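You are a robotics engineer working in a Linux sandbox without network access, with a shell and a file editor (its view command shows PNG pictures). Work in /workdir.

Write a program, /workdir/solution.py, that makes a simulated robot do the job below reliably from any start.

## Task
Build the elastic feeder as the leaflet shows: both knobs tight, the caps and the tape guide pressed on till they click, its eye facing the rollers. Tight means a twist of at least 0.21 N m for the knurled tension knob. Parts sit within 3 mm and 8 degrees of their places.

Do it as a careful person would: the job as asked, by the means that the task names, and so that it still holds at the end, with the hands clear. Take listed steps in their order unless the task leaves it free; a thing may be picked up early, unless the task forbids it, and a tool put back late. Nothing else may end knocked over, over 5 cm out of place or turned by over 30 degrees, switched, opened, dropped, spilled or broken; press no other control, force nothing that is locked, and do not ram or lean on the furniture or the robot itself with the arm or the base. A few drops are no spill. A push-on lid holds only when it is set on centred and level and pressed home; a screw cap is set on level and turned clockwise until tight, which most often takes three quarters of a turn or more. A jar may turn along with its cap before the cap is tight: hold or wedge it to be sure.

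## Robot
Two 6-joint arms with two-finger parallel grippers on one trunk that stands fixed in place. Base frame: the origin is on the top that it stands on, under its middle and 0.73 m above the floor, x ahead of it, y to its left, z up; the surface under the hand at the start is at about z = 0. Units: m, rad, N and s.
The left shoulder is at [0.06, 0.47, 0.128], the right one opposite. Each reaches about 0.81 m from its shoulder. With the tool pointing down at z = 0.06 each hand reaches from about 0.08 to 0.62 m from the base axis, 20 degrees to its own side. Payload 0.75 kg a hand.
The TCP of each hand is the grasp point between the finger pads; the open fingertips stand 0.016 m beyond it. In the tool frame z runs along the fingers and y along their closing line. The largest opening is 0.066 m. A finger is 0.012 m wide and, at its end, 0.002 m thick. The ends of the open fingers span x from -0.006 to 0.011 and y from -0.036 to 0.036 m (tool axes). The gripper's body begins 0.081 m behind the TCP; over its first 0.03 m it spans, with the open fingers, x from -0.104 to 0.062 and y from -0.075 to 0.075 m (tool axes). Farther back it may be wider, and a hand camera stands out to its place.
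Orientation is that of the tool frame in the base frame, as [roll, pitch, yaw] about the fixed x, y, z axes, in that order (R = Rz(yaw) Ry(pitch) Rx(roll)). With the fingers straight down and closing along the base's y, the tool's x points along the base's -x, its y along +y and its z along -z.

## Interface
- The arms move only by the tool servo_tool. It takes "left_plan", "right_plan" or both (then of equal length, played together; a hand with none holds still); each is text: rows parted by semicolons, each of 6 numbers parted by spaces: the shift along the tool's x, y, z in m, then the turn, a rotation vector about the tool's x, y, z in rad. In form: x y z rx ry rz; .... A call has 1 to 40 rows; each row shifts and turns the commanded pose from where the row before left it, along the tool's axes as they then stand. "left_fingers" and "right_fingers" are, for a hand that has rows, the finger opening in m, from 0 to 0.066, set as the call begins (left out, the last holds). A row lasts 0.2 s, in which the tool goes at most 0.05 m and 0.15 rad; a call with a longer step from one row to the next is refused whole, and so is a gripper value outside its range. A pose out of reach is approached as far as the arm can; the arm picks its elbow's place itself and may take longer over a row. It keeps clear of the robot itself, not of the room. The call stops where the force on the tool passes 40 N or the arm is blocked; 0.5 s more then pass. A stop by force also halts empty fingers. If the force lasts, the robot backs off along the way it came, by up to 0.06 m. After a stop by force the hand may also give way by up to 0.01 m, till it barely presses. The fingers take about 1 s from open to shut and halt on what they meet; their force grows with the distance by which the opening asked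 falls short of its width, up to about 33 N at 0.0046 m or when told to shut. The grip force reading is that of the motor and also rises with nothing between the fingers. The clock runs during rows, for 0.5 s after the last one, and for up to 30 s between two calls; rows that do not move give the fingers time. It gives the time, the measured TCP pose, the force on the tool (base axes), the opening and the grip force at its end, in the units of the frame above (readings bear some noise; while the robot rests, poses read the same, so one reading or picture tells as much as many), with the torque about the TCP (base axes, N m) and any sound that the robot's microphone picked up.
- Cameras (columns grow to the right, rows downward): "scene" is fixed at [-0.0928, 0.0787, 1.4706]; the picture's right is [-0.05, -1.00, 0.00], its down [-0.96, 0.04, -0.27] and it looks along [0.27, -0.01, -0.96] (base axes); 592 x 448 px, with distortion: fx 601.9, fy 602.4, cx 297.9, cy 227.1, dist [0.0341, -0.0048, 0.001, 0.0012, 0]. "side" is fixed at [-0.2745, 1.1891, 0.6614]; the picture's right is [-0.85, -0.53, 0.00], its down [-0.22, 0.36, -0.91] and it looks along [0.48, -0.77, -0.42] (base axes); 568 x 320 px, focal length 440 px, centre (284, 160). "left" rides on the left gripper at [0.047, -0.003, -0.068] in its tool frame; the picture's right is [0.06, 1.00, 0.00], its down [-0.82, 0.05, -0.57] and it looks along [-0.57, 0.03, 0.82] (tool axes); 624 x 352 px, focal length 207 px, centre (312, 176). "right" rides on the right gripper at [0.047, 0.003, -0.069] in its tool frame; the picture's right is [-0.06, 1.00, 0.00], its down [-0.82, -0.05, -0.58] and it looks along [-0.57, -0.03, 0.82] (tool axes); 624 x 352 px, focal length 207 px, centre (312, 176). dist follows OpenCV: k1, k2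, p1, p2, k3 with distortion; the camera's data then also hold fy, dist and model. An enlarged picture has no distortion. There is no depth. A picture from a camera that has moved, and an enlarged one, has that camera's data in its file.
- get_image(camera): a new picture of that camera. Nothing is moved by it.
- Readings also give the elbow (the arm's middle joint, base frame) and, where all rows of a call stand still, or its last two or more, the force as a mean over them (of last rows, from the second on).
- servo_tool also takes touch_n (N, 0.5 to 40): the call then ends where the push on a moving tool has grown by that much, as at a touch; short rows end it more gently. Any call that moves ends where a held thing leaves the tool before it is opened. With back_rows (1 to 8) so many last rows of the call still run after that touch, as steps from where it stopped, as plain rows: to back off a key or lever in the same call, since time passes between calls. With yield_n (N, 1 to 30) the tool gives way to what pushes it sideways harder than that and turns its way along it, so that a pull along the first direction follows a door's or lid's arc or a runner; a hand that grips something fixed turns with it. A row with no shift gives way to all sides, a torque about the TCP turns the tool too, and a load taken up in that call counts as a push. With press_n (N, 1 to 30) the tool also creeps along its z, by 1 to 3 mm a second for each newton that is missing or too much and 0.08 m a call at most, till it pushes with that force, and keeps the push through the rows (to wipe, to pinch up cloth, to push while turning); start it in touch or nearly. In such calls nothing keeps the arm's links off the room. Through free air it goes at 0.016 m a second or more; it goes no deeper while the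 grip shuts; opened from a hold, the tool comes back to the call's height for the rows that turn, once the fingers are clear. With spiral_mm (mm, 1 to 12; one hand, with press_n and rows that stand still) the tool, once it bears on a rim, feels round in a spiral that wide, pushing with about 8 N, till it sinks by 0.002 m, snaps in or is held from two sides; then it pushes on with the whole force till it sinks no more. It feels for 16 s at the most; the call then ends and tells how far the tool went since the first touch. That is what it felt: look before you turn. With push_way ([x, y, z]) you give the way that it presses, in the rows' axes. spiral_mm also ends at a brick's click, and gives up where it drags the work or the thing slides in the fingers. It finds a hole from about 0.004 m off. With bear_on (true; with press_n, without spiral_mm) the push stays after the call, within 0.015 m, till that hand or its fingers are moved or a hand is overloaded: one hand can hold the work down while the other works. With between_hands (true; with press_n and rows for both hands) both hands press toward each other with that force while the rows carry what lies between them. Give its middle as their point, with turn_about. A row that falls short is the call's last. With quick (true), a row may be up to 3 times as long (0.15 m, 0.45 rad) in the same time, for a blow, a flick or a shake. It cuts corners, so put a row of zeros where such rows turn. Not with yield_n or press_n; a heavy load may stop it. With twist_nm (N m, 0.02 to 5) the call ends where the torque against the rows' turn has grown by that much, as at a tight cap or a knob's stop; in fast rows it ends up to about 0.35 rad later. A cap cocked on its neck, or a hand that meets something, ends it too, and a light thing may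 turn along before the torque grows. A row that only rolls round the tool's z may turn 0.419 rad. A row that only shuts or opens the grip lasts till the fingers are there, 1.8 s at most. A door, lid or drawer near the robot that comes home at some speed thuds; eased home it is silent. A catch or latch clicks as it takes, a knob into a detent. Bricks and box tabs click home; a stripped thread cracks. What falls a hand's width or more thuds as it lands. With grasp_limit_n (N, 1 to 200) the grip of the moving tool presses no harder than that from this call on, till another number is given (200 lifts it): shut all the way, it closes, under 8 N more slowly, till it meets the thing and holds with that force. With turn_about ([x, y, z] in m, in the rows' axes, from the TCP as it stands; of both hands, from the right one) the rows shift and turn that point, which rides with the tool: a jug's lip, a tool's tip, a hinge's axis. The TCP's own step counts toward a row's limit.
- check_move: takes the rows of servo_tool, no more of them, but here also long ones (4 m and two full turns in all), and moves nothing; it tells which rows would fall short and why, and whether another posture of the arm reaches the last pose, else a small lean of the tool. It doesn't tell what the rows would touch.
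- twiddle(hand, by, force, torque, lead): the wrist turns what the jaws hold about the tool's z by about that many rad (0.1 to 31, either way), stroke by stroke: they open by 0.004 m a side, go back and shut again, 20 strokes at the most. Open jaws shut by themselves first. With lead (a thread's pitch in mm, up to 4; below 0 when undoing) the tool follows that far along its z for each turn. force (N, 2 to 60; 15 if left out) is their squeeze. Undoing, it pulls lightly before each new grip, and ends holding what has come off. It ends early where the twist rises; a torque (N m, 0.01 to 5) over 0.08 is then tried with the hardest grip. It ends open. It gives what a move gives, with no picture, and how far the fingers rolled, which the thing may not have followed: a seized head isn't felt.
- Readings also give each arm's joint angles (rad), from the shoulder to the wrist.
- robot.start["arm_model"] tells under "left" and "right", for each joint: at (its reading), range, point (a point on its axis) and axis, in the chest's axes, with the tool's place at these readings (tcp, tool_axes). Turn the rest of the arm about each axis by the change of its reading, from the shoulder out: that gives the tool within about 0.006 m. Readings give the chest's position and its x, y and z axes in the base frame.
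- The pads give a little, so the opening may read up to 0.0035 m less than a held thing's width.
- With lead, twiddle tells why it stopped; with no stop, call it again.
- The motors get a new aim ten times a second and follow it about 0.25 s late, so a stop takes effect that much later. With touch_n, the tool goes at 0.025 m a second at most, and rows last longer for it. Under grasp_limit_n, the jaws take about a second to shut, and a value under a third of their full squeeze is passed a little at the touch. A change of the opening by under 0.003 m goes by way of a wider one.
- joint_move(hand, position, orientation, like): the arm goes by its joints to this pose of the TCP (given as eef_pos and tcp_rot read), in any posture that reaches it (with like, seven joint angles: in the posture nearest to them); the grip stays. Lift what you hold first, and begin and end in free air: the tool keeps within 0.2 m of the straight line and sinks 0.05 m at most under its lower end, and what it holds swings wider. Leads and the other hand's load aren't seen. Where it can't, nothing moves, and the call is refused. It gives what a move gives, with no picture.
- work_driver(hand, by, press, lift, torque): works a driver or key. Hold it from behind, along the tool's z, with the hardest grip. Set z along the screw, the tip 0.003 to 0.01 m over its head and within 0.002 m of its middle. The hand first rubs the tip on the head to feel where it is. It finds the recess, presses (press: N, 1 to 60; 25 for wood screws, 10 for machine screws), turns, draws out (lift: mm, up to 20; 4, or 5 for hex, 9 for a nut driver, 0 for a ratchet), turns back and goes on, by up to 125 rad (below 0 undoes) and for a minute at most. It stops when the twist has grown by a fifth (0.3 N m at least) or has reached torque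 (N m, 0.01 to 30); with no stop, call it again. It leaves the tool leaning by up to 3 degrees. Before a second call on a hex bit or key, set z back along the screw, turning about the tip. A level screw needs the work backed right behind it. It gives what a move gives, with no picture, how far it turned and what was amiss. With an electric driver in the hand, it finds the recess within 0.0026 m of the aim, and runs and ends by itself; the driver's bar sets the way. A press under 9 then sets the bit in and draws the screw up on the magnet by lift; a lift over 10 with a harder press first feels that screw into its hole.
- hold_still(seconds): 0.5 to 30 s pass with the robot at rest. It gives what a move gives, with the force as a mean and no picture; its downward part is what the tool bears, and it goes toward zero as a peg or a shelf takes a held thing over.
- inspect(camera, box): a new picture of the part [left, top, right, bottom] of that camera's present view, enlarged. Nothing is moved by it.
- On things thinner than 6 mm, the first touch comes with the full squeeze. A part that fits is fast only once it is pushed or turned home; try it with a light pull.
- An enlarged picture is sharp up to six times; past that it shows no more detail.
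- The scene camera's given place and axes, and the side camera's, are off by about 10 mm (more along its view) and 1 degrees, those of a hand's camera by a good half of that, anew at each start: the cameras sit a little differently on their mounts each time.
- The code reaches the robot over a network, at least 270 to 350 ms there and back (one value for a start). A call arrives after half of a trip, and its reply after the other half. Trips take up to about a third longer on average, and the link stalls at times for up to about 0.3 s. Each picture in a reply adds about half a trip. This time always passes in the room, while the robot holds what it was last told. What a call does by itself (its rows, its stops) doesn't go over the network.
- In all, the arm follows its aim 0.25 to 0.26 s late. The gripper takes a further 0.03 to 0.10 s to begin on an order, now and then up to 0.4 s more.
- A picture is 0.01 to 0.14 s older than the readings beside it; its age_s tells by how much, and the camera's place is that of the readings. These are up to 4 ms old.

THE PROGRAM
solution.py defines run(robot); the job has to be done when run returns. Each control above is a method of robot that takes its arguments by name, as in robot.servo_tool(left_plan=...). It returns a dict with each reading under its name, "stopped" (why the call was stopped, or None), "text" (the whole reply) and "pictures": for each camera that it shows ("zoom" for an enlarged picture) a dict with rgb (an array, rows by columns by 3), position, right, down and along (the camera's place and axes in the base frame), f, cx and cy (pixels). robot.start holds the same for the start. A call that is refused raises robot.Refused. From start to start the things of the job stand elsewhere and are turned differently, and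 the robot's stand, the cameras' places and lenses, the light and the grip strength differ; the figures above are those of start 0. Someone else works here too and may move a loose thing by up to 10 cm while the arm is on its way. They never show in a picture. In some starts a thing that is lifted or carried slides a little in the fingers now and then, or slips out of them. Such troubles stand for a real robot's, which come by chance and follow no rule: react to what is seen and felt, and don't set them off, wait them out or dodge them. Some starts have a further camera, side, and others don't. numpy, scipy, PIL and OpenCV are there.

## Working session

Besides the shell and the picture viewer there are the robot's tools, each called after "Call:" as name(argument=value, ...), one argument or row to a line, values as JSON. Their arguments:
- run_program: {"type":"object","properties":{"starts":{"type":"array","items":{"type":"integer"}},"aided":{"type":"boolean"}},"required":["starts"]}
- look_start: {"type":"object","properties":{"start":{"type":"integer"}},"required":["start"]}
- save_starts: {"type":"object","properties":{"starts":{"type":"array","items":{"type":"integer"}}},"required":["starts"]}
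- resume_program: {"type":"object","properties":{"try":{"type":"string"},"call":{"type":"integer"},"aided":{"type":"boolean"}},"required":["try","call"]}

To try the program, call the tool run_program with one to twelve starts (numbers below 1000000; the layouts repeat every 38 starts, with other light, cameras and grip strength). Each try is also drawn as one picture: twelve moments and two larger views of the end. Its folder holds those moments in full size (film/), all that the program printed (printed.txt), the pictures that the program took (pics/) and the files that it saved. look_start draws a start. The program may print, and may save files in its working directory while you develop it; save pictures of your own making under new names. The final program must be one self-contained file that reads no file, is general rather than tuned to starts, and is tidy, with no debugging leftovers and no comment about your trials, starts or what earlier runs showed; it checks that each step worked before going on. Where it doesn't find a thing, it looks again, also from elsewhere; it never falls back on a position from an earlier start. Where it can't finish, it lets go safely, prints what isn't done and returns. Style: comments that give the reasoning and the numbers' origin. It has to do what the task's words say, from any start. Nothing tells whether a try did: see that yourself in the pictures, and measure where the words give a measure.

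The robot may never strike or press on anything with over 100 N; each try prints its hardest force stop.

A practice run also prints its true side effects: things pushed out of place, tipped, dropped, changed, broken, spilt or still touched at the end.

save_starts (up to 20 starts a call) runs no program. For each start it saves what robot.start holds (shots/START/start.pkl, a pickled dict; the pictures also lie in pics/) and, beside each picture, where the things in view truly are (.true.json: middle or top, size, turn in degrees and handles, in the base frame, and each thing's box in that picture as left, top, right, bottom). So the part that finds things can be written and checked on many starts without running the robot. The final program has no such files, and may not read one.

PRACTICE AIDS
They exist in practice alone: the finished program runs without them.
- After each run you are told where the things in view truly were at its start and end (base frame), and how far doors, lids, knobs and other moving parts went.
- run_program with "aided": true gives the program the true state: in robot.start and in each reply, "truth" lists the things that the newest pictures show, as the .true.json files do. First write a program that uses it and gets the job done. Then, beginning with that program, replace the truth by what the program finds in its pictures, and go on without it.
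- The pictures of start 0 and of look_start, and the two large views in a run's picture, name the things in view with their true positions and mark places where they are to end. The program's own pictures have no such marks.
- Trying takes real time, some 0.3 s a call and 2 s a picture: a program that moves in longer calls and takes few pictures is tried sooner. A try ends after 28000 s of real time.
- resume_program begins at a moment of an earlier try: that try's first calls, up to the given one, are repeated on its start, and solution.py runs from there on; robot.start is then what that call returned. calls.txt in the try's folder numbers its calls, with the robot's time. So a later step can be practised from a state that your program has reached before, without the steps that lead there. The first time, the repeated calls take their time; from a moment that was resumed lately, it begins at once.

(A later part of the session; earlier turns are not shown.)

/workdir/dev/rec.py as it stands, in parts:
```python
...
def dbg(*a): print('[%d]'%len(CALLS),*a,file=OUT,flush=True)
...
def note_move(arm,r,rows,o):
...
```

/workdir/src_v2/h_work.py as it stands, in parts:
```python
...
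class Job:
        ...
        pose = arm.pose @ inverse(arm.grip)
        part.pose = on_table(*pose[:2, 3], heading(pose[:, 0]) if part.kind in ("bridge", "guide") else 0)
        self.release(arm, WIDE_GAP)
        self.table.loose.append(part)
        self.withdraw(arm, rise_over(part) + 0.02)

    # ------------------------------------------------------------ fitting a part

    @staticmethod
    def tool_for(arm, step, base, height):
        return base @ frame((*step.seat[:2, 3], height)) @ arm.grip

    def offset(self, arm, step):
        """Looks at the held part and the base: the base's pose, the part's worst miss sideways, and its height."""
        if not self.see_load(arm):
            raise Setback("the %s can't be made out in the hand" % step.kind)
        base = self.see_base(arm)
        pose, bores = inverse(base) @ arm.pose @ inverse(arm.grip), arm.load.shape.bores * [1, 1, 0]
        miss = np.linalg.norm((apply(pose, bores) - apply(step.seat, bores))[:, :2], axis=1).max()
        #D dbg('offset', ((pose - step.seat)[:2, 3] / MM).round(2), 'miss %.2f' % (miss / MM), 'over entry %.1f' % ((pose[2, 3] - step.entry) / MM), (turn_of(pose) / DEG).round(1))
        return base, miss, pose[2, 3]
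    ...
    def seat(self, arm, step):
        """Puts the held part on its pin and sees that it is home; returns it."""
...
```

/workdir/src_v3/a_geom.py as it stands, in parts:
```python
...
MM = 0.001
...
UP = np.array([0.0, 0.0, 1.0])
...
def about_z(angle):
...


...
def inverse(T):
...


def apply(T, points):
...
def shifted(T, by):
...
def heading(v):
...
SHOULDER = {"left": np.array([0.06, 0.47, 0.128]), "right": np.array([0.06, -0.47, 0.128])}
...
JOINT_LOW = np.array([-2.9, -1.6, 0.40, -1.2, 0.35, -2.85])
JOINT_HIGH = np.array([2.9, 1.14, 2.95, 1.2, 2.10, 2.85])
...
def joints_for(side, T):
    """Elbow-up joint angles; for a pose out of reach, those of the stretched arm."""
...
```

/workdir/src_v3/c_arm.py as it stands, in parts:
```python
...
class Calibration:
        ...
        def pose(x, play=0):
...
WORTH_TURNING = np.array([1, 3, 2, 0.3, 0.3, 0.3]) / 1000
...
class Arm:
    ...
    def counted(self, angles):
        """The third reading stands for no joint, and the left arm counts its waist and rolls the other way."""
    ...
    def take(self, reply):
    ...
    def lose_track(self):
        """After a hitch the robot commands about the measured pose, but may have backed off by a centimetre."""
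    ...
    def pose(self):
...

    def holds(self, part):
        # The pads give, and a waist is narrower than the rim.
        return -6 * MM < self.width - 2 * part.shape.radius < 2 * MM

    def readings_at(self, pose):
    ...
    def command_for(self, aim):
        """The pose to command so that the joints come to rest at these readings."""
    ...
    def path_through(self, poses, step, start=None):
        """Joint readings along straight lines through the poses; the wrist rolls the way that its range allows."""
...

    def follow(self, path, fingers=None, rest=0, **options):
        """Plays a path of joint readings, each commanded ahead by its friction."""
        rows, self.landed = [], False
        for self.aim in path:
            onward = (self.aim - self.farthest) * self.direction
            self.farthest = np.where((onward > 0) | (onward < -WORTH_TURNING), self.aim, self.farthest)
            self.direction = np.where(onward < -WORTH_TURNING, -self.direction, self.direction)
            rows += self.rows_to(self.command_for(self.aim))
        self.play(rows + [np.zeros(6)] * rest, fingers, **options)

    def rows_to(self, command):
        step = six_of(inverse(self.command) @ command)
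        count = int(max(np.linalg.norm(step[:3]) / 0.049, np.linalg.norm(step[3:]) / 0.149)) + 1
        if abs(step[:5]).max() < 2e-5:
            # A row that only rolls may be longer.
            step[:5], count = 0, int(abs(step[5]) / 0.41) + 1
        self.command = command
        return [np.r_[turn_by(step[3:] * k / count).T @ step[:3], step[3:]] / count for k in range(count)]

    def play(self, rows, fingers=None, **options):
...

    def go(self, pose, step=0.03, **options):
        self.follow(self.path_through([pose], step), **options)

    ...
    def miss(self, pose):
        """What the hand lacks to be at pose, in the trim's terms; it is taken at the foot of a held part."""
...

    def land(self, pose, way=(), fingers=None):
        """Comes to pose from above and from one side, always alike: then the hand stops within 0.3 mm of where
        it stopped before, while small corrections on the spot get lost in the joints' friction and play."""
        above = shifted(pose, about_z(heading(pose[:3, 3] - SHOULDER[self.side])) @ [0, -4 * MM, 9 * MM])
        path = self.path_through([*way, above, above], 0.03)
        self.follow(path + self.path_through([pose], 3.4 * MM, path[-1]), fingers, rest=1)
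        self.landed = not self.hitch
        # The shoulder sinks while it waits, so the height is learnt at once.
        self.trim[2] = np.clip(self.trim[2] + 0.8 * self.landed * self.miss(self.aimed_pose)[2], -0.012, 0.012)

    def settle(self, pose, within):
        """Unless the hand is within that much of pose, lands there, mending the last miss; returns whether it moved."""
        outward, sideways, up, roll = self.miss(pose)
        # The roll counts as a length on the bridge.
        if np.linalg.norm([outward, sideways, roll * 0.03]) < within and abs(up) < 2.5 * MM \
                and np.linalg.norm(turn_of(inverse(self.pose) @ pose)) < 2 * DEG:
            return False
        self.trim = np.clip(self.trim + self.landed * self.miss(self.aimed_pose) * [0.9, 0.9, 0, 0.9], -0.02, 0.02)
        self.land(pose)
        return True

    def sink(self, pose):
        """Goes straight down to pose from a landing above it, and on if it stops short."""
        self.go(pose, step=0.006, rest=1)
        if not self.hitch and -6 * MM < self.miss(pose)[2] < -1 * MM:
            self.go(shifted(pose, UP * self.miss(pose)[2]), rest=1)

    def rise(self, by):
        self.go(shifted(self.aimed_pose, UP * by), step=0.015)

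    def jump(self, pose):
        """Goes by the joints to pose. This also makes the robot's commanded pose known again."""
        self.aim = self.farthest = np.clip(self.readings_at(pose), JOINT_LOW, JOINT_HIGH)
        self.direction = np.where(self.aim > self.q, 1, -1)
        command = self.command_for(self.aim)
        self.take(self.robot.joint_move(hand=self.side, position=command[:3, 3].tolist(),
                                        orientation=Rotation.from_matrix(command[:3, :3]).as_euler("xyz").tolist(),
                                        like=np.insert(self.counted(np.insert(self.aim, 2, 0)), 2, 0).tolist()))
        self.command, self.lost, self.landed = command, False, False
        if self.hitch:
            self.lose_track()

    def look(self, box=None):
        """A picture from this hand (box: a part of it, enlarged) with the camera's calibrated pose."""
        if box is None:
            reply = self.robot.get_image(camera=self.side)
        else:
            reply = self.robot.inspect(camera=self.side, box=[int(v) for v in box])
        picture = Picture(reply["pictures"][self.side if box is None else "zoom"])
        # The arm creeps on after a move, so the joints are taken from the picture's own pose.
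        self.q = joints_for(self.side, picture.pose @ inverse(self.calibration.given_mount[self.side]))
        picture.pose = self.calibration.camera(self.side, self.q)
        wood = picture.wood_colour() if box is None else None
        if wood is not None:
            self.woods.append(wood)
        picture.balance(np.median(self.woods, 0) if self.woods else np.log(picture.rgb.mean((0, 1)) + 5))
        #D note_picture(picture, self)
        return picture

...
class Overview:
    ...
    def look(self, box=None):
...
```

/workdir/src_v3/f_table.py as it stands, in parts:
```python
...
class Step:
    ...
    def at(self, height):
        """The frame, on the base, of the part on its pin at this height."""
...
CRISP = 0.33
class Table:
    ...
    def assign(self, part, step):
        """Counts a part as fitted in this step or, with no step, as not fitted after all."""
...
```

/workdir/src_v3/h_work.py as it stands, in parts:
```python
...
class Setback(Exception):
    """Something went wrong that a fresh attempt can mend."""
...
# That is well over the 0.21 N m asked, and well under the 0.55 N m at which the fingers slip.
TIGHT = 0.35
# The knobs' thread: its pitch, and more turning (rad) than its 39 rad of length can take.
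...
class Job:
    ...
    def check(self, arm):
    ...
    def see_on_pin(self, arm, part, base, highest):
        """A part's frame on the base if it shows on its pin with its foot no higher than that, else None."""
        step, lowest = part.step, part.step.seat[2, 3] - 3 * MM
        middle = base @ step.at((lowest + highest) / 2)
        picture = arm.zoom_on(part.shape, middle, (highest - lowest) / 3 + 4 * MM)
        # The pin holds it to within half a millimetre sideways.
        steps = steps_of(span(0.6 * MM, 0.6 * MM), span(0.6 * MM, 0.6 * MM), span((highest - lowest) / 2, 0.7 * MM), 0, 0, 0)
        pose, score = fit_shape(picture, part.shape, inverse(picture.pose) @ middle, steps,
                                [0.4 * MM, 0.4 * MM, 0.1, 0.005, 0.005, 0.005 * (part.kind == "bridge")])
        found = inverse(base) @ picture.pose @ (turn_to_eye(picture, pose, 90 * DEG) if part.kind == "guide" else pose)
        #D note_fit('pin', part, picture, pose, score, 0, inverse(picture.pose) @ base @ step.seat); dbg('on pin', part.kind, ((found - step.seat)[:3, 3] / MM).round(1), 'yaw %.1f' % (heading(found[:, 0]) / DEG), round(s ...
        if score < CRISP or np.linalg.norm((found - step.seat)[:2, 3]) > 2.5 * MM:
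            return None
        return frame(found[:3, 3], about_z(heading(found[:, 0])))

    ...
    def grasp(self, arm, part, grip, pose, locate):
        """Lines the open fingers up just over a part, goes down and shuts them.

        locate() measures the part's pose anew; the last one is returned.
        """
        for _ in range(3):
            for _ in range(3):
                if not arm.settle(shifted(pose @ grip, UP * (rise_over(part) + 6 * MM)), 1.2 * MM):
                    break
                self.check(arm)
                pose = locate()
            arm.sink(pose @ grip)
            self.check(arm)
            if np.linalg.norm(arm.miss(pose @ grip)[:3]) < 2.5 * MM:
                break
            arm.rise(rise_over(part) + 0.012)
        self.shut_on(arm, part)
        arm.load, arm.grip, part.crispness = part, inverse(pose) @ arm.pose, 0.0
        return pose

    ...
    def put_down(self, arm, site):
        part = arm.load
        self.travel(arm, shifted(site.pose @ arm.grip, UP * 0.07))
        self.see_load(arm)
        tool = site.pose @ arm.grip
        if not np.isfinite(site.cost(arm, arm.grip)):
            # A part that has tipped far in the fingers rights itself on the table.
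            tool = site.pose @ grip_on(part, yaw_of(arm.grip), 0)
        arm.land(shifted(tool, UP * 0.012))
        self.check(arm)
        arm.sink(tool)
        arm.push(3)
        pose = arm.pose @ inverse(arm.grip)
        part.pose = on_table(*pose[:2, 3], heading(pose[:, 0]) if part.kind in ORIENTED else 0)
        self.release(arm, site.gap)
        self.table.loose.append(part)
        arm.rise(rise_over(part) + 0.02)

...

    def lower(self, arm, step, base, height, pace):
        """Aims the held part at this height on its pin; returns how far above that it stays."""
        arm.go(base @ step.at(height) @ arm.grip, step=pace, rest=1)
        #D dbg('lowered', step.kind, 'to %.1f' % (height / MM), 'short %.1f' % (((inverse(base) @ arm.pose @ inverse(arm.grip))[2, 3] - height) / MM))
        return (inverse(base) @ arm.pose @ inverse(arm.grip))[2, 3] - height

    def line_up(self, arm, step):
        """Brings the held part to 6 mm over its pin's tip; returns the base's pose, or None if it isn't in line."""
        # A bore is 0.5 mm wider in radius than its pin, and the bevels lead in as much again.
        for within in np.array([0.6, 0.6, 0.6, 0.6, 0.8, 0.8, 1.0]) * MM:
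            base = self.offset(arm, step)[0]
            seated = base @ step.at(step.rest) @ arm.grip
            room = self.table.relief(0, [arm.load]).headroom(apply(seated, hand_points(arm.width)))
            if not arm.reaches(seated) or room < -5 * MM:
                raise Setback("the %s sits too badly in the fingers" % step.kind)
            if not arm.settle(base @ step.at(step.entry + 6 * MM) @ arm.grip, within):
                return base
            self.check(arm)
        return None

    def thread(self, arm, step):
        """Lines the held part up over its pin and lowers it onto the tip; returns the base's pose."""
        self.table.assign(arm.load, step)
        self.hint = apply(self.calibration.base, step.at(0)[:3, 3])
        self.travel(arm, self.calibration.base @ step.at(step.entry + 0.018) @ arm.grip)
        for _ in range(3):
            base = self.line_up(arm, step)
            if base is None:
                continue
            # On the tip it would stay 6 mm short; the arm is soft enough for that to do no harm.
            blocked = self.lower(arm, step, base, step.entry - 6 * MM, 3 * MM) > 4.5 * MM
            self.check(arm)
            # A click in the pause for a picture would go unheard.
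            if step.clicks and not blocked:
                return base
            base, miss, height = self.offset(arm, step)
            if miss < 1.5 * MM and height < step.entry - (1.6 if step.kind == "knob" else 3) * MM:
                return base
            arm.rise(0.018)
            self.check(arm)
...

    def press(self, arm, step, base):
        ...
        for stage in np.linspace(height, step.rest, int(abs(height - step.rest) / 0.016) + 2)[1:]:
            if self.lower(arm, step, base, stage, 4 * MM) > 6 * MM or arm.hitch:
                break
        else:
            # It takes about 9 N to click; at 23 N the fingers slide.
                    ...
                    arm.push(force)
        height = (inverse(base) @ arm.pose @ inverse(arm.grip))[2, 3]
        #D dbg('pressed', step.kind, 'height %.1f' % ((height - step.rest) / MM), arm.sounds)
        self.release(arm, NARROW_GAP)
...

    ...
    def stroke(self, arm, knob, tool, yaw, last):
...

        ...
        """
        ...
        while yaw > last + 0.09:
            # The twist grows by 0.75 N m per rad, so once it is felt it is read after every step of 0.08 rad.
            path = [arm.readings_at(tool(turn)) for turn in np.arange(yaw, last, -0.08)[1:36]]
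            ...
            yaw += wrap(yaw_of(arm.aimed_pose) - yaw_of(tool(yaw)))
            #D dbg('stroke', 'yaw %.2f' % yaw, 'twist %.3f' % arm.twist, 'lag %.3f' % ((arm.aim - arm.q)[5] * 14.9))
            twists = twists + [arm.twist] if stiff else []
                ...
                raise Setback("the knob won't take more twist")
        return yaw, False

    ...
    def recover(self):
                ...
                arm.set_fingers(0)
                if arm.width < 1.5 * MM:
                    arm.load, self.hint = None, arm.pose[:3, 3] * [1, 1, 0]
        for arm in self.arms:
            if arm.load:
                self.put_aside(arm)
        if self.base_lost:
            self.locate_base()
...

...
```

```bash
cd /workdir; python - <<'E'
def sub(f,a,b):
    s=open(f).read(); assert s.count(a)==1,(f,a,s.count(a)); open(f,'w').write(s.replace(a,b))
def cut(f,a,b,new):
    s=open(f).read(); i=s.index(a); j=s.index(b,i); open(f,'w').write(s[:i]+new+s[j:])
f='/workdir/src/c_arm.py'
cut(f,"    def follow(self","    def rows_to",'''    def aim_at(self, aim):
        """Makes these readings the aim and notes which joints turn back for them; returns the pose to command."""
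        onward = (aim - self.farthest) * self.direction
        self.aim, self.farthest, self.landed = aim, np.where((onward > 0) | (onward < -WORTH_TURNING), aim, self.farthest), False
        self.direction = np.where(onward < -WORTH_TURNING, -self.direction, self.direction)
        return self.command_for(aim)

    def follow(self, path, fingers=None, rest=0, **options):
        """Plays a path of joint readings, each commanded ahead by its friction."""
        self.play([row for aim in path for row in self.rows_to(self.aim_at(aim))] + [np.zeros(6)] * rest, fingers, **options)

''')
cut(f,"    def land(self","    def settle",'''    def land(self, pose, way=(), fingers=None):
        """Comes to pose from above and from one side, always alike: then the hand stops within 0.3 mm of where
        it stopped before, while small corrections on the spot get lost in the joints' friction and play."""
        above = shifted(pose, about_z(heading(pose[:3, 3] - SHOULDER[self.side])) @ [0, -6 * MM, 12 * MM])
        if way:
            self.follow(self.path_through([*way, above], 0.03), fingers, rest=1)
        else:
            self.jump(above)
        if not self.hitch:
            self.jump(pose)
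        self.landed = not self.hitch
        # The shoulder sinks while it waits, so the height is learnt at once.
        self.trim[2] = np.clip(self.trim[2] + 0.8 * self.landed * self.miss(self.aimed_pose)[2], -0.012, 0.012)

''')
cut(f,"    def sink(self","    def look(self",'''    def rise(self, by):
        self.go(shifted(self.aimed_pose, UP * by), step=0.015)

    def jump(self, pose):
        """Goes by the joints to pose, which over a few centimetres is straight enough.

        Rows each leave a little error in the robot's commanded pose; this sets it exactly.
        """
        command = self.aim_at(np.clip(self.readings_at(pose), JOINT_LOW - 0.04, JOINT_HIGH + 0.04))
        like = np.insert(self.counted(np.insert(joints_for(self.side, command), 2, 0)), 2, 0)
        try:
            self.take(self.robot.joint_move(hand=self.side, position=command[:3, 3].tolist(), like=like.tolist(),
                                            orientation=Rotation.from_matrix(command[:3, :3]).as_euler("xyz").tolist()))
        except self.robot.Refused:
            # Rows get as near as the arm can.
            return self.play(self.rows_to(command))
        #D note_move(self, self.reply, [], {})
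        self.command, self.lost = command, False
        if self.hitch:
            self.lose_track()

''')
sub(f,'''    def holds(self, part):''','''    def steady_twist(self):
        """One reading is good to about 0.03 N m; the mean of four to half of that."""
        twists = [self.twist]
        for _ in range(3):
            self.play([np.zeros(6)])
            twists.append(self.twist)
        return np.mean(twists)

    def holds(self, part):''')
sub(f,'''    def go(self, pose, step=0.03, **options):''','''    def go(self, pose, step, **options):''')
f='/workdir/src/h_work.py'
sub(f,'''            arm.sink(pose @ grip)
            self.check(arm)
''','''            arm.jump(pose @ grip)
            if 1.2 * MM < -arm.miss(pose @ grip)[2] < 6 * MM and not arm.hitch:
                arm.jump(shifted(pose @ grip, UP * arm.miss(pose @ grip)[2]))
            self.check(arm)
''')
sub(f,'''        arm.sink(tool)
''','''        arm.go(tool, step=4 * MM, rest=1)
''')
cut(f,"    def lower(self","    def line_up",'''    @staticmethod
    def felt_height(arm, base):
        return (inverse(base) @ arm.pose @ inverse(arm.grip))[2, 3]

''')
sub(f,'''            blocked = self.lower(arm, step, base, step.entry - 6 * MM, 3 * MM) > 4.5 * MM
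            self.check(arm)
''','''            arm.jump(base @ step.at(step.entry - 6 * MM) @ arm.grip)
            self.check(arm)
            blocked = self.felt_height(arm, base) > step.entry - 2 * MM
            #D dbg('entered', step.kind, '%.1f' % ((self.felt_height(arm, base) - step.entry) / MM), 'BLOCKED' * blocked)
''')
sub(f,'''            if self.lower(arm, step, base, stage, 4 * MM) > 6 * MM or arm.hitch:
                break
''','''            arm.go(base @ step.at(stage) @ arm.grip, step=4 * MM, rest=1)
            if self.felt_height(arm, base) > stage + 9 * MM or arm.hitch:
                break
''')
sub(f,'''        height = (inverse(base) @ arm.pose @ inverse(arm.grip))[2, 3]
        #D dbg('pressed\'''','''        height = self.felt_height(arm, base)
        #D dbg('pressed\'''')
sub(f,'''        if score < CRISP or np.linalg.norm((found - step.seat)[:2, 3]) > 2.5 * MM:''','''        # What lies under a part has edges much like its own, the rollers' for the bridge most of all.
        if score < (0.6 if part.kind == "bridge" else 0.39) or np.linalg.norm((found - step.seat)[:2, 3]) > 3 * MM:''')
sub(f,'''                if arm.width < 1.5 * MM:
                    arm.load, self.hint = None, arm.pose[:3, 3] * [1, 1, 0]
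''','''                if arm.width < 1.5 * MM:
                    part, arm.load, self.hint = arm.load, None, arm.pose[:3, 3] * [1, 1, 0]
                    # Only what slips out right over its pin can have fallen onto it.
                    if part.step and np.linalg.norm((apply(self.calibration.base, part.step.seat[:3, 3]) - self.hint)[:2]) > 0.03:
                        self.table.assign(part, None)
''')
cut(f,"            #D dbg('stroke'","        return yaw, False",'''            twist = arm.steady_twist() if stiff and arm.twist > 0.13 else 0.0
            twists = twists + [twist] if twist else []
            stiff = bool(arm.hitch) or arm.twist > 0.13 or twist > 0.13
            #D dbg('stroke', 'yaw %.2f' % yaw, 'twist %.3f %.3f' % (arm.twist, twist))
            # A twist that stops growing means that the fingers or the base are giving way: more would only shove it.
            stalled = len(twists) > 3 and twist < twists[-4] + 0.04
            if twist > TIGHT or stalled and np.mean(twists[-3:]) > 0.29:
                return yaw, True
            if stalled or not arm.holds(knob):
                raise Setback("the knob won't take more twist")
''')
sub(f,"TIGHT = 0.35","TIGHT = 0.36")
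sub(f,"The twist grows by 0.75 N m per rad","The twist grows by about 0.7 N m per rad")
E
sed -n '/def stroke/,/def tighten/p' src/h_work.py; python dev/build.py; python dev/undef.py | grep -v attrs
```

```text
    def stroke(self, arm, knob, tool, yaw, last):
        """Turns the held knob from yaw toward last, or until it is tight; returns the yaw reached and whether it is.

        tool(yaw) is the hand's pose.
        """
        twists, stiff = [], True
        while yaw > last + 0.09:
            # The twist grows by about 0.7 N m per rad, so once it is felt it is read after every step of 0.08 rad.
            path = [arm.readings_at(tool(turn)) for turn in np.arange(yaw, last, -0.08)[1:36]]
            if stiff:
                arm.follow(path[:1], rest=2)
            else:
                arm.follow(path, rest=2, twist_nm=0.14)
            yaw += wrap(yaw_of(arm.aimed_pose) - yaw_of(tool(yaw)))
            twist = arm.steady_twist() if stiff and arm.twist > 0.13 else 0.0
            twists = twists + [twist] if twist else []
            stiff = bool(arm.hitch) or arm.twist > 0.13 or twist > 0.13
            #D dbg('stroke', 'yaw %.2f' % yaw, 'twist %.3f %.3f' % (arm.twist, twist))
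            # A twist that stops growing means that the fingers or the base are giving way: more would only shove it.
            stalled = len(twists) > 3 and twist < twists[-4] + 0.04
            if twist > TIGHT or stalled and np.mean(twists[-3:]) > 0.29:
                return yaw, True
            if stalled or not arm.holds(knob):
                raise Setback("the knob won't take more twist")
        return yaw, False

    def tighten(self, knob):
2079 lines
undefined set()
unused []
```

```bash
cd /workdir; ls; wc -l solution.py src/*.py; ls runs | tail -20
```

```text
dbg.txt
dev
pics
runs
shots
solution.py
src
src_v2
src_v3
start0
t_lay.py
t_lay2.py
  2079 solution.py
   232 src/a_geom.py
    64 src/b_base.py
   346 src/c_arm.py
   250 src/d_shapes.py
   100 src/e_find.py
   224 src/f_table.py
   200 src/g_plan.py
   624 src/h_work.py
  4119 total
012_start5
012_start6
012_start8
012_start9
013_start1
013_start17
013_start4
014_start0
014_start1
014_start17
014_start4
015_start0
016_start0
017_start0
017_start1
017_start17
017_start2
017_start3
017_start4
018_start2
```

```bash
cd /workdir; cat src/h_work.py
```

```text
# ---------------------------------------------------------------- doing the job

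class Setback(Exception):
    """Something went wrong that a fresh attempt can mend."""


class Unfinished(Exception):
    """The job can't go on."""


# At this height the fingertips, and whatever they hold, are above the finished feeder.
CLEAR = 0.17
# A knob counts as tight at this reading, which includes up to 0.06 N m of the wrist's friction.
# That is well over the 0.21 N m asked, and well under the 0.55 N m at which the fingers slip.
TIGHT = 0.36
# The knobs' thread: its pitch, and more turning (rad) than its 39 rad of length can take.
PITCH, LONGEST_TURN = 1.25 * MM, 60


def resting(arm, aside=False):
    """Where an idle hand waits: out of the other's way, or (aside) out of the scene camera's view as well."""
    sign = np.sign(SHOULDER[arm.side][1])
    return pointing_down((0.12, 0.76 * sign, 0.3), 1.36 * sign) if aside else pointing_down((0.33, 0.5 * sign, 0.3), 0)


class Job:
    # Views of the base (back, height, yaw, tilt) that differ enough to tell the joints' offsets apart.
    VIEWS = [(0.1, 0.24, 0, 0), (0.1, 0.2, 1.3, 0), (0.1, 0.2, -1.3, 0), (0.02, 0.17, 0, 0.45), (0.2, 0.2, 0, 0.3)]

    def __init__(self, robot):
        self.calibration = Calibration()
        self.arms = [Arm(robot, side, self.calibration) for side in SHOULDER]
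        self.overview, self.table = Overview(robot), Table(self.calibration)
        self.base_lost = False
        self.hint = None  # where a part that has gone missing was last known to be
        self.done = []

    # ------------------------------------------------------------ moving

    def check(self, arm):
        if arm.load and arm.width < 1.5 * MM:
            raise Setback("the %s slipped out" % arm.load.kind)
        if arm.hitch or np.linalg.norm((arm.pose - arm.aimed_pose)[:3, 3]) > 0.02:
            arm.lost = True
            raise Setback("the %s arm was held up: %s" % (arm.side, arm.hitch or "it didn't arrive"))

    def lift(self, arm):
        """Takes a hand straight up out of whatever it is among."""
        if arm.aimed_pose[2, 3] < CLEAR - 5 * MM:
            arm.rise(CLEAR - arm.aimed_pose[2, 3])
        if arm.lost:
            arm.jump(arm.aimed_pose)

    def travel(self, arm, goal, fingers=None):
        """Takes a hand over everything on the table to goal, after the other has made room."""
        other = self.arms[arm is self.arms[0]]
        if abs(other.pose[1, 3]) < 0.45 or other.pose[2, 3] < 0.25:
            self.move(other, resting(other))
        self.move(arm, goal, fingers)

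    def move(self, arm, goal, fingers=None):
        if arm.lost:
            self.lift(arm)
        points = hand_points(arm.width, fingers or arm.width)
        if arm.load:
            points = np.vstack([points, apply(inverse(arm.grip), np.vstack([arm.load.shape.foot, np.zeros(3)]))])
        arm.land(goal, route(arm, goal, points, *(self.table.relief(margin, [arm.load]) for margin in (15 * MM, 2 * MM))), fingers)
        self.check(arm)

    def clear_view(self):
        for arm in self.arms:
            if np.linalg.norm((arm.pose - resting(arm, aside=True))[:3, 3]) > 0.08:
                self.travel(arm, resting(arm, aside=True))
        return self.overview.look()

    def view_of(self, arm, point, back, height, yaw=0.0, tilt=0.0):
        """A tool pose whose camera looks at point from the shoulder's side, drawn in until it is free and in reach."""
        way, relief, points = heading(point - SHOULDER[arm.side]), self.table.relief(15 * MM), hand_points(0.066)
        for back in back + np.arange(0, 0.4, 0.02):
            pose = pointing_down((*(point - about_z(way)[:, 0] * back)[:2], height), way + yaw, tilt)
            if arm.reaches(pose) and relief.headroom(apply(pose, points)) > 0.015:
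                return pose
        return None

    def sweep(self, near=None):
        """Pictures from the hands, with the area that each shows well; first those closest to near."""
        spots = [(arm, SHOULDER[arm.side] + about_z(angle * np.sign(SHOULDER[arm.side][1]))[:, 0] * reach)
                 for arm in self.arms for angle, reach in ((0.3, 0.34), (0.2, 0.56), (-0.3, 0.56), (-0.5, 0.3), (-0.75, 0.56), (-1.2, 0.45))]
        if near is not None:
            spots.sort(key=lambda spot: np.linalg.norm((spot[1] - near)[:2]))
        for arm, spot in spots:
            yield self.look_down(arm, spot), around(spot, 0.2)

    def look_down(self, arm, spot):
        pose = self.view_of(arm, spot, 0.1, 0.22)
        self.travel(arm, resting(arm) if pose is None else pose, fingers=0.066)
        return arm.look()

    def nearest_arm(self, position):
        return min(self.arms, key=lambda arm: np.linalg.norm(position - SHOULDER[arm.side]))

    # ------------------------------------------------------------ getting to know the table

    def base_in(self, picture):
        """The base's pose in this picture's camera, the right way round, or None."""
        place = find_base(picture)
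        spread = np.diag([0.02, 0.02, 0.03, 0.02, 0.02, 0.05]) ** 2
        fit = place is not None and fit_base(picture, inverse(picture.pose) @ on_table(*place), spread, 30)
        verdict = lettering(picture, fit[0]) if fit else 0
        #D dbg('base_in', place, verdict)
        if abs(verdict) < 0.08:
            return None
        return fit[0] if verdict > 0 else fit[0] @ frame(turn=about_z(np.pi))

    def locate_base(self):
        """Finds the base anew: in the scene picture, else with the hands."""
        for picture, _ in chain([(self.clear_view(), AREA)], self.sweep(np.array([0.25, 0, 0]))):
            pose = self.base_in(picture)
            if pose is not None:
                pose = picture.pose @ pose
                return self.calibration.place_base([*pose[:2, 3], heading(pose[:, 0])], 0.02)
        raise Unfinished("the feeder base isn't to be found")

    def calibrate(self, arm):
        """Looks at the base from several sides until the arm's errors are known; returns the pictures."""
        for _ in range(3):
            pictures = []
            for view in self.VIEWS:
                pose = self.view_of(arm, self.calibration.base[:3, 3], *view)
                if pose is not None:
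                    self.travel(arm, pose, fingers=0.066)
                    picture = arm.look()
                    if self.calibration.see_base(arm.side, arm.q, picture, 60 if len(pictures) < 3 else 14) is not None:
                        pictures.append((picture, arm.q))
            if len(pictures) >= len(self.VIEWS) - 1:
                for picture, q in pictures:
                    picture.pose = self.calibration.camera(arm.side, q)
                return [picture for picture, _ in pictures]
            self.locate_base()
        raise Unfinished("the %s hand can't make out the base" % arm.side)

    def prepare(self):
        for arm in self.arms:
            arm.jump(resting(arm))
        self.locate_base()
        pictures = [picture for arm in self.arms for picture in self.calibrate(arm)]
        whole = self.clear_view()
        pose = self.base_in(whole)
        if pose is not None:
            correction = self.calibration.base @ inverse(pose) @ inverse(whole.pose)
            # A camera is a few centimetres and degrees off at most; more would mean that the base has moved.
            if np.linalg.norm((whole.pose @ pose - self.calibration.base)[:3, 3]) < 0.06 and np.linalg.norm(turn_of(correction)) < 6 * DEG:
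                self.overview.correction, whole.pose = correction, correction @ whole.pose
        self.table.leaflet = find_leaflet(pictures + [whole])
        #D dbg('leaflet', None if self.table.leaflet is None else self.table.leaflet[:2, 3])
        for picture in self.overview.tiles(whole, places_in(AREA, 0.02)):
            self.table.absorb(picture)
        # Every part is also something to keep clear of, so all are sought before any is touched.
        for picture in pictures:
            if self.table.missing():
                self.table.absorb(picture, around(self.calibration.base[:3, 3], 0.25))
        if self.table.missing():
            for picture, area in self.sweep():
                self.table.absorb(picture, area)
                if not self.table.missing():
                    break
        #D dbg('missing', self.table.missing())
        return True

    def search(self, found, near):
        """Looks again until found(): from above the place near, then everywhere, each time less strictly."""
        def looks():
            if near is not None:
                yield self.look_down(self.nearest_arm(near), near), around(near, 0.18)
            whole = self.clear_view()
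            for area in ([] if near is None else [around(near, 0.12)]) + [AREA]:
                for picture in self.overview.tiles(whole, places_in(area, 0.02)):
                    yield picture, AREA
            yield from self.sweep(near)

        for lenience in (0, 0.1, 0.2):
            for picture, area in looks():
                self.table.absorb(picture, area, lenience)
                if found():
                    return True
        return False

    # ------------------------------------------------------------ close looks

    def see_loose(self, arm, part, slack):
        """A loose part's pose from an enlarged picture; a part that isn't there is struck off."""
        picture, bridge = arm.zoom_on(part.shape, part.pose, slack + 4 * MM), part.kind == "bridge"
        steps = steps_of(span(slack, MM), span(slack, MM), 0, 0, 0, span(slack / 0.1 * bridge, 1 * DEG))
        pose, score = fit_shape(picture, part.shape, inverse(picture.pose) @ part.pose, steps, [0.02, 0.02, 0.8 * MM, 0.002, 0.002, 0.2 * bridge])
        #D before = part.pose; note_fit('table', part, picture, pose, score, 0)
        if score < CRISP:
            self.table.loose.remove(part)
            self.table.refuted.append(part)
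            #D dbg('measure', part.kind, 'FAILED', round(score, 2))
            raise Setback("the %s isn't where it was seen" % part.kind)
        part.seen(picture, pose)
        #D dbg('measure', part.kind, ((part.pose - before)[:2, 3] / MM).round(1), 'yaw', round(heading(part.pose[:, 0]) / DEG), 'z', round((picture.pose @ pose)[2, 3] / MM, 1), round(score, 2))
        # The height as this camera sees it is the one that fits this hand.
        return frame((picture.pose @ pose)[:3, 3], part.pose[:3, :3])

    def see_load(self, arm):
        """Measures how the held part sits in the fingers, where it may have slid or tipped; False if it can't."""
        part, grip, best = arm.load, arm.grip, CRISP
        # Shutting shifts a part between the fingers. After that it can only slide along the pads or turn between them.
        near = [0.4 * MM, 0.4 * MM, 1 * MM, 0.008, 0.015, 0.01] if part.crispness else [1 * MM, 2 * MM, 0.6 * MM, 0.01, 0.015, 0.03]
        far = [0.01, near[1], 0.01, near[3], 0.5, near[5]]
        usual = max(0.45, 0.85 * part.crispness)
        for reach, sideways, lean, spread in ((2 * MM, 2 * MM, 3 * DEG, near), (9 * MM, 1 * MM, 33 * DEG, far)):
            picture = arm.zoom_on(part.shape, arm.pose @ inverse(grip), reach + 3 * MM)
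            tool = inverse(picture.pose) @ arm.pose
            steps = steps_of(span(reach, MM), span(sideways, MM), span(reach, MM), 0, span(lean, 3 * DEG), 0)
            pose, score = fit_shape(picture, part.shape, tool @ inverse(grip), steps, np.r_[spread[:5], spread[5] * (part.kind == "bridge")],
                                    pivot=grip @ frame((0, 0, 8 * MM)))
            #D note_fit('hand', part, picture, pose, score, 0); d = six_of(grip @ inverse(tool) @ pose); dbg('load', part.kind, ((inverse(tool) @ pose)[:3, 3] / MM).round(1), 'moved', (d[:3] / MM).round(1), (d[3:] / DEG).round(1), round(score, 2))
            if score > best:
                arm.grip = inverse(turn_to_eye(picture, pose, 20 * DEG) if part.kind == "guide" else pose) @ tool
                part.crispness, best = score, score + 0.03
            if score > usual:
                break
        return best > CRISP

    def see_base(self, arm):
        """The base's pose as this hand sees it now; what is left of the arm's errors is then the same for both."""
        picture = arm.look()
        self.calibration.loosen_base(0.3 * MM)
        pose = self.calibration.see_base(arm.side, arm.q, picture, 14)
        if pose is None:
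            self.base_lost = True
            raise Setback("the base isn't where it was")
        return self.calibration.camera(arm.side, arm.q) @ pose

    def see_on_pin(self, arm, part, base, highest):
        """A part's frame on the base if it shows on its pin with its foot no higher than that, else None."""
        step, lowest = part.step, part.step.seat[2, 3] - 3 * MM
        middle = base @ step.at((lowest + highest) / 2)
        picture = arm.zoom_on(part.shape, middle, (highest - lowest) / 3 + 4 * MM)
        # The pin holds it to within half a millimetre sideways.
        steps = steps_of(span(0.6 * MM, 0.6 * MM), span(0.6 * MM, 0.6 * MM), span((highest - lowest) / 2, 0.7 * MM), 0, 0, 0)
        pose, score = fit_shape(picture, part.shape, inverse(picture.pose) @ middle, steps,
                                [0.4 * MM, 0.4 * MM, 0.1, 0.005, 0.005, 0.005 * (part.kind == "bridge")])
        found = inverse(base) @ picture.pose @ (turn_to_eye(picture, pose, 90 * DEG) if part.kind == "guide" else pose)
        #D note_fit('pin', part, picture, pose, score, 0, inverse(picture.pose) @ base @ step.seat); dbg('on pin', part.kind, ((found - step.seat)[:3, 3] / MM).round(1), 'yaw %.1f' % (heading(found[:, 0]) / DEG), round(score, 2))
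        # What lies under a part has edges much like its own, the rollers' for the bridge most of all.
        if score < (0.6 if part.kind == "bridge" else 0.39) or np.linalg.norm((found - step.seat)[:2, 3]) > 3 * MM:
            return None
        return frame(found[:3, 3], about_z(heading(found[:, 0])))

    # ------------------------------------------------------------ taking and putting down

    def grasp(self, arm, part, grip, pose, locate):
        """Lines the open fingers up just over a part, goes down and shuts them.

        locate() measures the part's pose anew; the last one is returned.
        """
        for _ in range(3):
            for _ in range(3):
                if not arm.settle(shifted(pose @ grip, UP * (rise_over(part) + 6 * MM)), 1.2 * MM):
                    break
                self.check(arm)
                pose = locate()
            arm.jump(pose @ grip)
            if 1.2 * MM < -arm.miss(pose @ grip)[2] < 6 * MM and not arm.hitch:
                arm.jump(shifted(pose @ grip, UP * arm.miss(pose @ grip)[2]))
            self.check(arm)
            if np.linalg.norm(arm.miss(pose @ grip)[:3]) < 2.5 * MM:
                break
            arm.rise(rise_over(part) + 0.012)
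        self.shut_on(arm, part)
        arm.load, arm.grip, part.crispness = part, inverse(pose) @ arm.pose, 0.0
< truncated lines 277-338 >
... key=lambda option: option[0], default=(np.inf, 0, None))
        if not np.isfinite(cost):
            raise Unfinished("there is no place to put the %s down" % part.kind)
        arm.grip = frame(turn=about_z(yaw)) @ arm.grip
        self.put_down(arm, site)

    # ------------------------------------------------------------ fitting a part

    def offset(self, arm, step):
        """Looks at the held part and the base: the base's pose, the part's worst miss sideways, and its height."""
        if not self.see_load(arm):
            raise Setback("the %s can't be made out in the hand" % step.kind)
        base = self.see_base(arm)
        pose, bores = inverse(base) @ arm.pose @ inverse(arm.grip), arm.load.shape.bores * [1, 1, 0]
        miss = np.linalg.norm((apply(pose, bores) - apply(step.seat, bores))[:, :2], axis=1).max()
        #D dbg('offset', ((pose - step.seat)[:2, 3] / MM).round(2), 'miss %.2f' % (miss / MM), 'over entry %.1f' % ((pose[2, 3] - step.entry) / MM), (turn_of(pose) / DEG).round(1))
        return base, miss, pose[2, 3]

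    @staticmethod
    def felt_height(arm, base):
        return (inverse(base) @ arm.pose @ inverse(arm.grip))[2, 3]

    def line_up(self, arm, step):
        """Brings the held part to 6 mm over its pin's tip; returns the base's pose, or None if it isn't in line."""
        # A bore is 0.5 mm wider in radius than its pin, and the bevels lead in as much again.
        for within in np.array([0.6, 0.6, 0.6, 0.6, 0.8, 0.8, 1.0]) * MM:
            base = self.offset(arm, step)[0]
            seated = base @ step.at(step.rest) @ arm.grip
            room = self.table.relief(0, [arm.load]).headroom(apply(seated, hand_points(arm.width)))
            if not arm.reaches(seated) or room < -5 * MM:
                raise Setback("the %s sits too badly in the fingers" % step.kind)
            if not arm.settle(base @ step.at(step.entry + 6 * MM) @ arm.grip, within):
                return base
            self.check(arm)
        return None

    def thread(self, arm, step):
        """Lines the held part up over its pin and lowers it onto the tip; returns the base's pose."""
        self.table.assign(arm.load, step)
        self.hint = apply(self.calibration.base, step.at(0)[:3, 3])
        self.travel(arm, self.calibration.base @ step.at(step.entry + 0.018) @ arm.grip)
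        for _ in range(3):
            base = self.line_up(arm, step)
            if base is None:
                continue
            # On the tip it would stay 6 mm short; the arm is soft enough for that to do no harm.
            arm.jump(base @ step.at(step.entry - 6 * MM) @ arm.grip)
            self.check(arm)
            blocked = self.felt_height(arm, base) > step.entry - 2 * MM
            #D dbg('entered', step.kind, '%.1f' % ((self.felt_height(arm, base) - step.entry) / MM), 'BLOCKED' * blocked)
            # A click in the pause for a picture would go unheard.
            if step.clicks and not blocked:
                return base
            base, miss, height = self.offset(arm, step)
            if miss < 1.5 * MM and height < step.entry - (1.6 if step.kind == "knob" else 3) * MM:
                return base
            arm.rise(0.018)
            self.check(arm)
        raise Setback("the %s won't go onto the pin" % step.kind)

    def press(self, arm, step, base):
        """Takes the held part down its pin, pushes it home and lets go; returns the height at which it was felt to stop."""
        arm.sounds.clear()
        height = (inverse(base) @ arm.aimed_pose @ inverse(arm.grip))[2, 3]
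        # The arm pushes with 1 to 2 N for each mm that it aims too low, so short stages keep a jam harmless.
        for stage in np.linspace(height, step.rest, int(abs(height - step.rest) / 0.016) + 2)[1:]:
            arm.go(base @ step.at(stage) @ arm.grip, step=4 * MM, rest=1)
            if self.felt_height(arm, base) > stage + 9 * MM or arm.hitch:
                break
        else:
            # It takes about 9 N to click; at 23 N the fingers slide.
            for force in [12, 20] if step.clicks else [3]:
                if "snap" not in arm.sounds[-1:] and not arm.hitch:
                    arm.push(force)
        height = self.felt_height(arm, base)
        #D dbg('pressed', step.kind, 'height %.1f' % ((height - step.rest) / MM), arm.sounds)
        self.release(arm, NARROW_GAP)
        return height

    def confirm(self, arm, part, felt):
        """Sees that a part just let go is home, and takes the hand off it."""
        step = part.step
        seen = self.see_on_pin(arm, part, self.see_base(arm), max(felt, step.rest) + 8 * MM)
        arm.rise(max(step.entry - step.rest, part.shape.top) + 0.01)
        # With the pin through it a part can't have gone elsewhere, even if the picture shows it poorly. A knob can.
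        if seen is None and step.kind == "knob" or (felt if seen is None else seen[2, 3]) > step.rest + 2.5 * MM:
            raise Setback("%s isn't down" % step)
        if seen is not None and step.kind == "guide" and abs(heading(seen[:, 0])) > 6 * DEG:
            raise Setback("the guide's eye doesn't face the rollers")
        if step.clicks and "snap" not in arm.sounds[-1:]:
            # What stays silent and down under two more full pushes has clicked unheard between two calls.
            part.silent_presses = 1 if arm.sounds else part.silent_presses + 1
            if part.silent_presses < 3:
                raise Setback("%s hasn't clicked" % step)

    def visit(self, arm, part, grip, gap):
        """Brings the open hand over a part's pin; returns the base's pose and the part's frame on it."""
        step = part.step
        self.travel(arm, self.calibration.base @ step.at(step.entry + rise_over(part) + 0.012) @ grip, opening_for(part, gap))
        for _ in range(2):
            base = self.see_base(arm)
            seen = self.see_on_pin(arm, part, base, step.entry + 2 * MM)
            if seen is not None:
                return base, seen
            arm.land(shifted(arm.aimed_pose, UP * 0.02))
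            self.check(arm)
        self.table.assign(part, None)
        raise Setback("the %s isn't on its pin" % part.kind)

    def retake(self, part):
        """Takes a fresh hold of a part that is on its pin but not known to be home; returns the arm and the base's pose."""
        site = Surroundings(self.table, part).pin_site(part.step)
        carry = Carry(self.arms, site, site)
        if not np.isfinite(carry.cost):
            raise Unfinished("no hand can get at %s" % part.step)
        base, seen = self.visit(carry.arm, part, carry.grip, NARROW_GAP)
        pose = self.grasp(carry.arm, part, carry.grip, base @ seen, lambda: self.see_base(carry.arm) @ seen)
        return carry.arm, pose @ inverse(seen)

    # ------------------------------------------------------------ the knobs

    def stroke(self, arm, knob, tool, yaw, last):
        """Turns the held knob from yaw toward last, or until it is tight; returns the yaw reached and whether it is.

        tool(yaw) is the hand's pose.
        """
        twists, stiff = [], True
        while yaw > last + 0.09:
            # The twist grows by about 0.7 N m per rad, so once it is felt it is read after every step of 0.08 rad.
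            path = [arm.readings_at(tool(turn)) for turn in np.arange(yaw, last, -0.08)[1:36]]
            if stiff:
                arm.follow(path[:1], rest=2)
            else:
                arm.follow(path, rest=2, twist_nm=0.14)
            yaw += wrap(yaw_of(arm.aimed_pose) - yaw_of(tool(yaw)))
            twist = arm.steady_twist() if stiff and arm.twist > 0.13 else 0.0
            twists = twists + [twist] if twist else []
            stiff = bool(arm.hitch) or arm.twist > 0.13 or twist > 0.13
            #D dbg('stroke', 'yaw %.2f' % yaw, 'twist %.3f %.3f' % (arm.twist, twist))
            # A twist that stops growing means that the fingers or the base are giving way: more would only shove it.
            stalled = len(twists) > 3 and twist < twists[-4] + 0.04
            if twist > TIGHT or stalled and np.mean(twists[-3:]) > 0.29:
                return yaw, True
            if stalled or not arm.holds(knob):
                raise Setback("the knob won't take more twist")
        return yaw, False

    def tighten(self, knob):
        """Screws a knob down, stroke by stroke, until it is tight."""
        step, opening = knob.step, opening_for(knob, WIDE_GAP)
        plan = plan_strokes(self.table, self.arms, knob, self.calibration.base @ step.at(step.rest))
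        if plan is None:
            raise Unfinished("no hand can turn %s" % step)
        arm, tilt, yaws = plan
        base, seen = self.visit(arm, knob, grip_on(knob, yaws[0], tilt), WIDE_GAP)
        height, turned, tight = min(seen[2, 3], step.rest), 0.0, False

        def tool(yaw, rise=0.0):
            # The knob is upright, however the base seems to lean.
            return frame(apply(base, step.at(height + rise)[:3, 3]), self.calibration.base[:3, :3]) @ grip_on(knob, yaw, tilt)

        while not tight:
            if turned > LONGEST_TURN:
                raise Unfinished("%s doesn't get tight" % step)
            # The knob belongs on the axis that the wrist rolls round.
            for _ in range(4):
                base = self.see_base(arm)
                if not arm.settle(tool(yaws[0]), 0.9 * MM):
                    break
                self.check(arm)
            self.shut_on(arm, knob)
            try:
                # Aiming a little low lets the hand follow the thread.
                yaw, tight = self.stroke(arm, knob, lambda turn: tool(turn, -1.5 * MM), yaws[0], yaws[-1])
            finally:
                arm.set_fingers(opening)
            turned += yaws[0] - yaw
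            height = max(height - PITCH * (yaws[0] - yaw) / (2 * np.pi), step.seat[2, 3])
            #D dbg('turned %.2f' % turned, tight)
            if arm.lost and not tight:
                self.travel(arm, tool(yaws[0], rise_over(knob) + 0.012))
            elif not tight:
                arm.land(tool(yaws[0]), [tool(turn, 4 * MM) for turn in yaws[yaws > yaw][::-3]])
                self.check(arm)
        seen = self.see_on_pin(arm, knob, self.see_base(arm), step.entry)
        arm.rise(rise_over(knob) + 0.02)
        if seen is not None and seen[2, 3] > step.seat[2, 3] + 3.5 * MM:
            raise Unfinished("%s is stiff before it is down" % step)

    # ------------------------------------------------------------ one step, with fresh attempts

    def fetch(self, step):
        """Picks up a part for this step; returns the arm, or None if it was only put within the other hand's reach."""
        def candidates():
            return [part for part in self.table.loose if part.kind == step.kind and part.winding in (step.winding, None)]

        if not candidates() and not self.search(candidates, self.hint):
            raise Unfinished("the %s isn't to be found" % step.kind)
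        cost, carry, direct = min((plan_step(self.table, self.arms, part, step) for part in candidates()),
                                  key=lambda plan: plan[0] - 10 * plan[1].part.score)
        arm, part = carry.arm, carry.part
        self.hint = part.position
        #D dbg('==', step, arm.side, 'cost %.1f' % cost, 'direct' if direct else 'via %s' % carry.target.pose[:2, 3], part.position[:2].round(3), 'tilt %.2f' % np.arccos(-carry.grip[2, 2]))
        if not np.isfinite(cost):
            self.table.absorb(self.look_down(self.nearest_arm(part.position), part.position), around(part.position, 0.15))
            raise Setback("no hand can take the %s" % part.kind)
        self.pick(carry, step.winding)
        return arm if direct else self.put_down(arm, carry.target)

    def attempt(self, step):
        """One go at a step, from however far it has got; True once the step is done."""
        part = next((part for part in self.table.fitted if part.step is step), None)
        if part is None:
            arm = self.fetch(step)
            if arm is None:
                return False
            part, base = arm.load, self.thread(arm, step)
            self.confirm(arm, part, self.press(arm, step, base))
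        elif step.kind != "knob":
            arm, base = self.retake(part)
            self.confirm(arm, part, self.press(arm, step, base))
        if step.kind == "knob":
            self.tighten(part)
        return True

    def recover(self):
        """Frees both hands. What is still held is put down; what was dropped is sought by the next attempt."""
        for arm in self.arms:
            self.lift(arm)
            if arm.load:
                arm.set_fingers(0)
                if arm.width < 1.5 * MM:
                    part, arm.load, self.hint = arm.load, None, arm.pose[:3, 3] * [1, 1, 0]
                    # Only what slips out right over its pin can have fallen onto it.
                    if part.step and np.linalg.norm((apply(self.calibration.base, part.step.seat[:3, 3]) - self.hint)[:2]) > 0.03:
                        self.table.assign(part, None)
        for arm in self.arms:
            if arm.load:
                self.put_aside(arm)
        if self.base_lost:
            self.locate_base()
            self.calibrate(self.nearest_arm(self.calibration.base[:3, 3]))
            self.base_lost = False

    def insist(self, action, troubled=False):
        """Repeats an action, with the hands freed after each setback, until it reports success."""
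        reason, self.hint, self.table.mishaps = "a part is put down and taken up again without end", None, []
        for _ in range(12):
            try:
                if troubled:
                    self.recover()
                troubled = False
                if action():
                    return
            except Setback as setback:
                #D dbg('SETBACK', setback)
                troubled, reason = True, setback
                self.table.mishaps += [arm.pose for arm in self.arms if arm.pose[2, 3] < 0.2]
        raise Unfinished(reason)

    def build(self):
        self.insist(self.prepare)
        for step in STEPS:
            self.insist(lambda: self.attempt(step))
            self.done.append(step)
            #D note_step(self, step)

    def stand_clear(self):
        """Puts down whatever is held and takes both hands away."""
        self.base_lost = False
        self.insist(self.clear_view, troubled=True)


def run(robot):
    job = Job(robot)
    #D KEEP['job'] = job
    try:
        job.build()
        print("The feeder is built.")
    except (Unfinished, robot.Refused) as reason:
        undone = [str(step) for step in STEPS if step not in job.done]
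        #D undone = undone[:1]; dbg('UNFINISHED', reason)
        print("Stopped because %s. Not done: %s." % (reason, "; ".join(undone)))
    try:
        job.stand_clear()
    except (Unfinished, robot.Refused) as reason:
        print("The hands aren't clear: %s." % reason)
```

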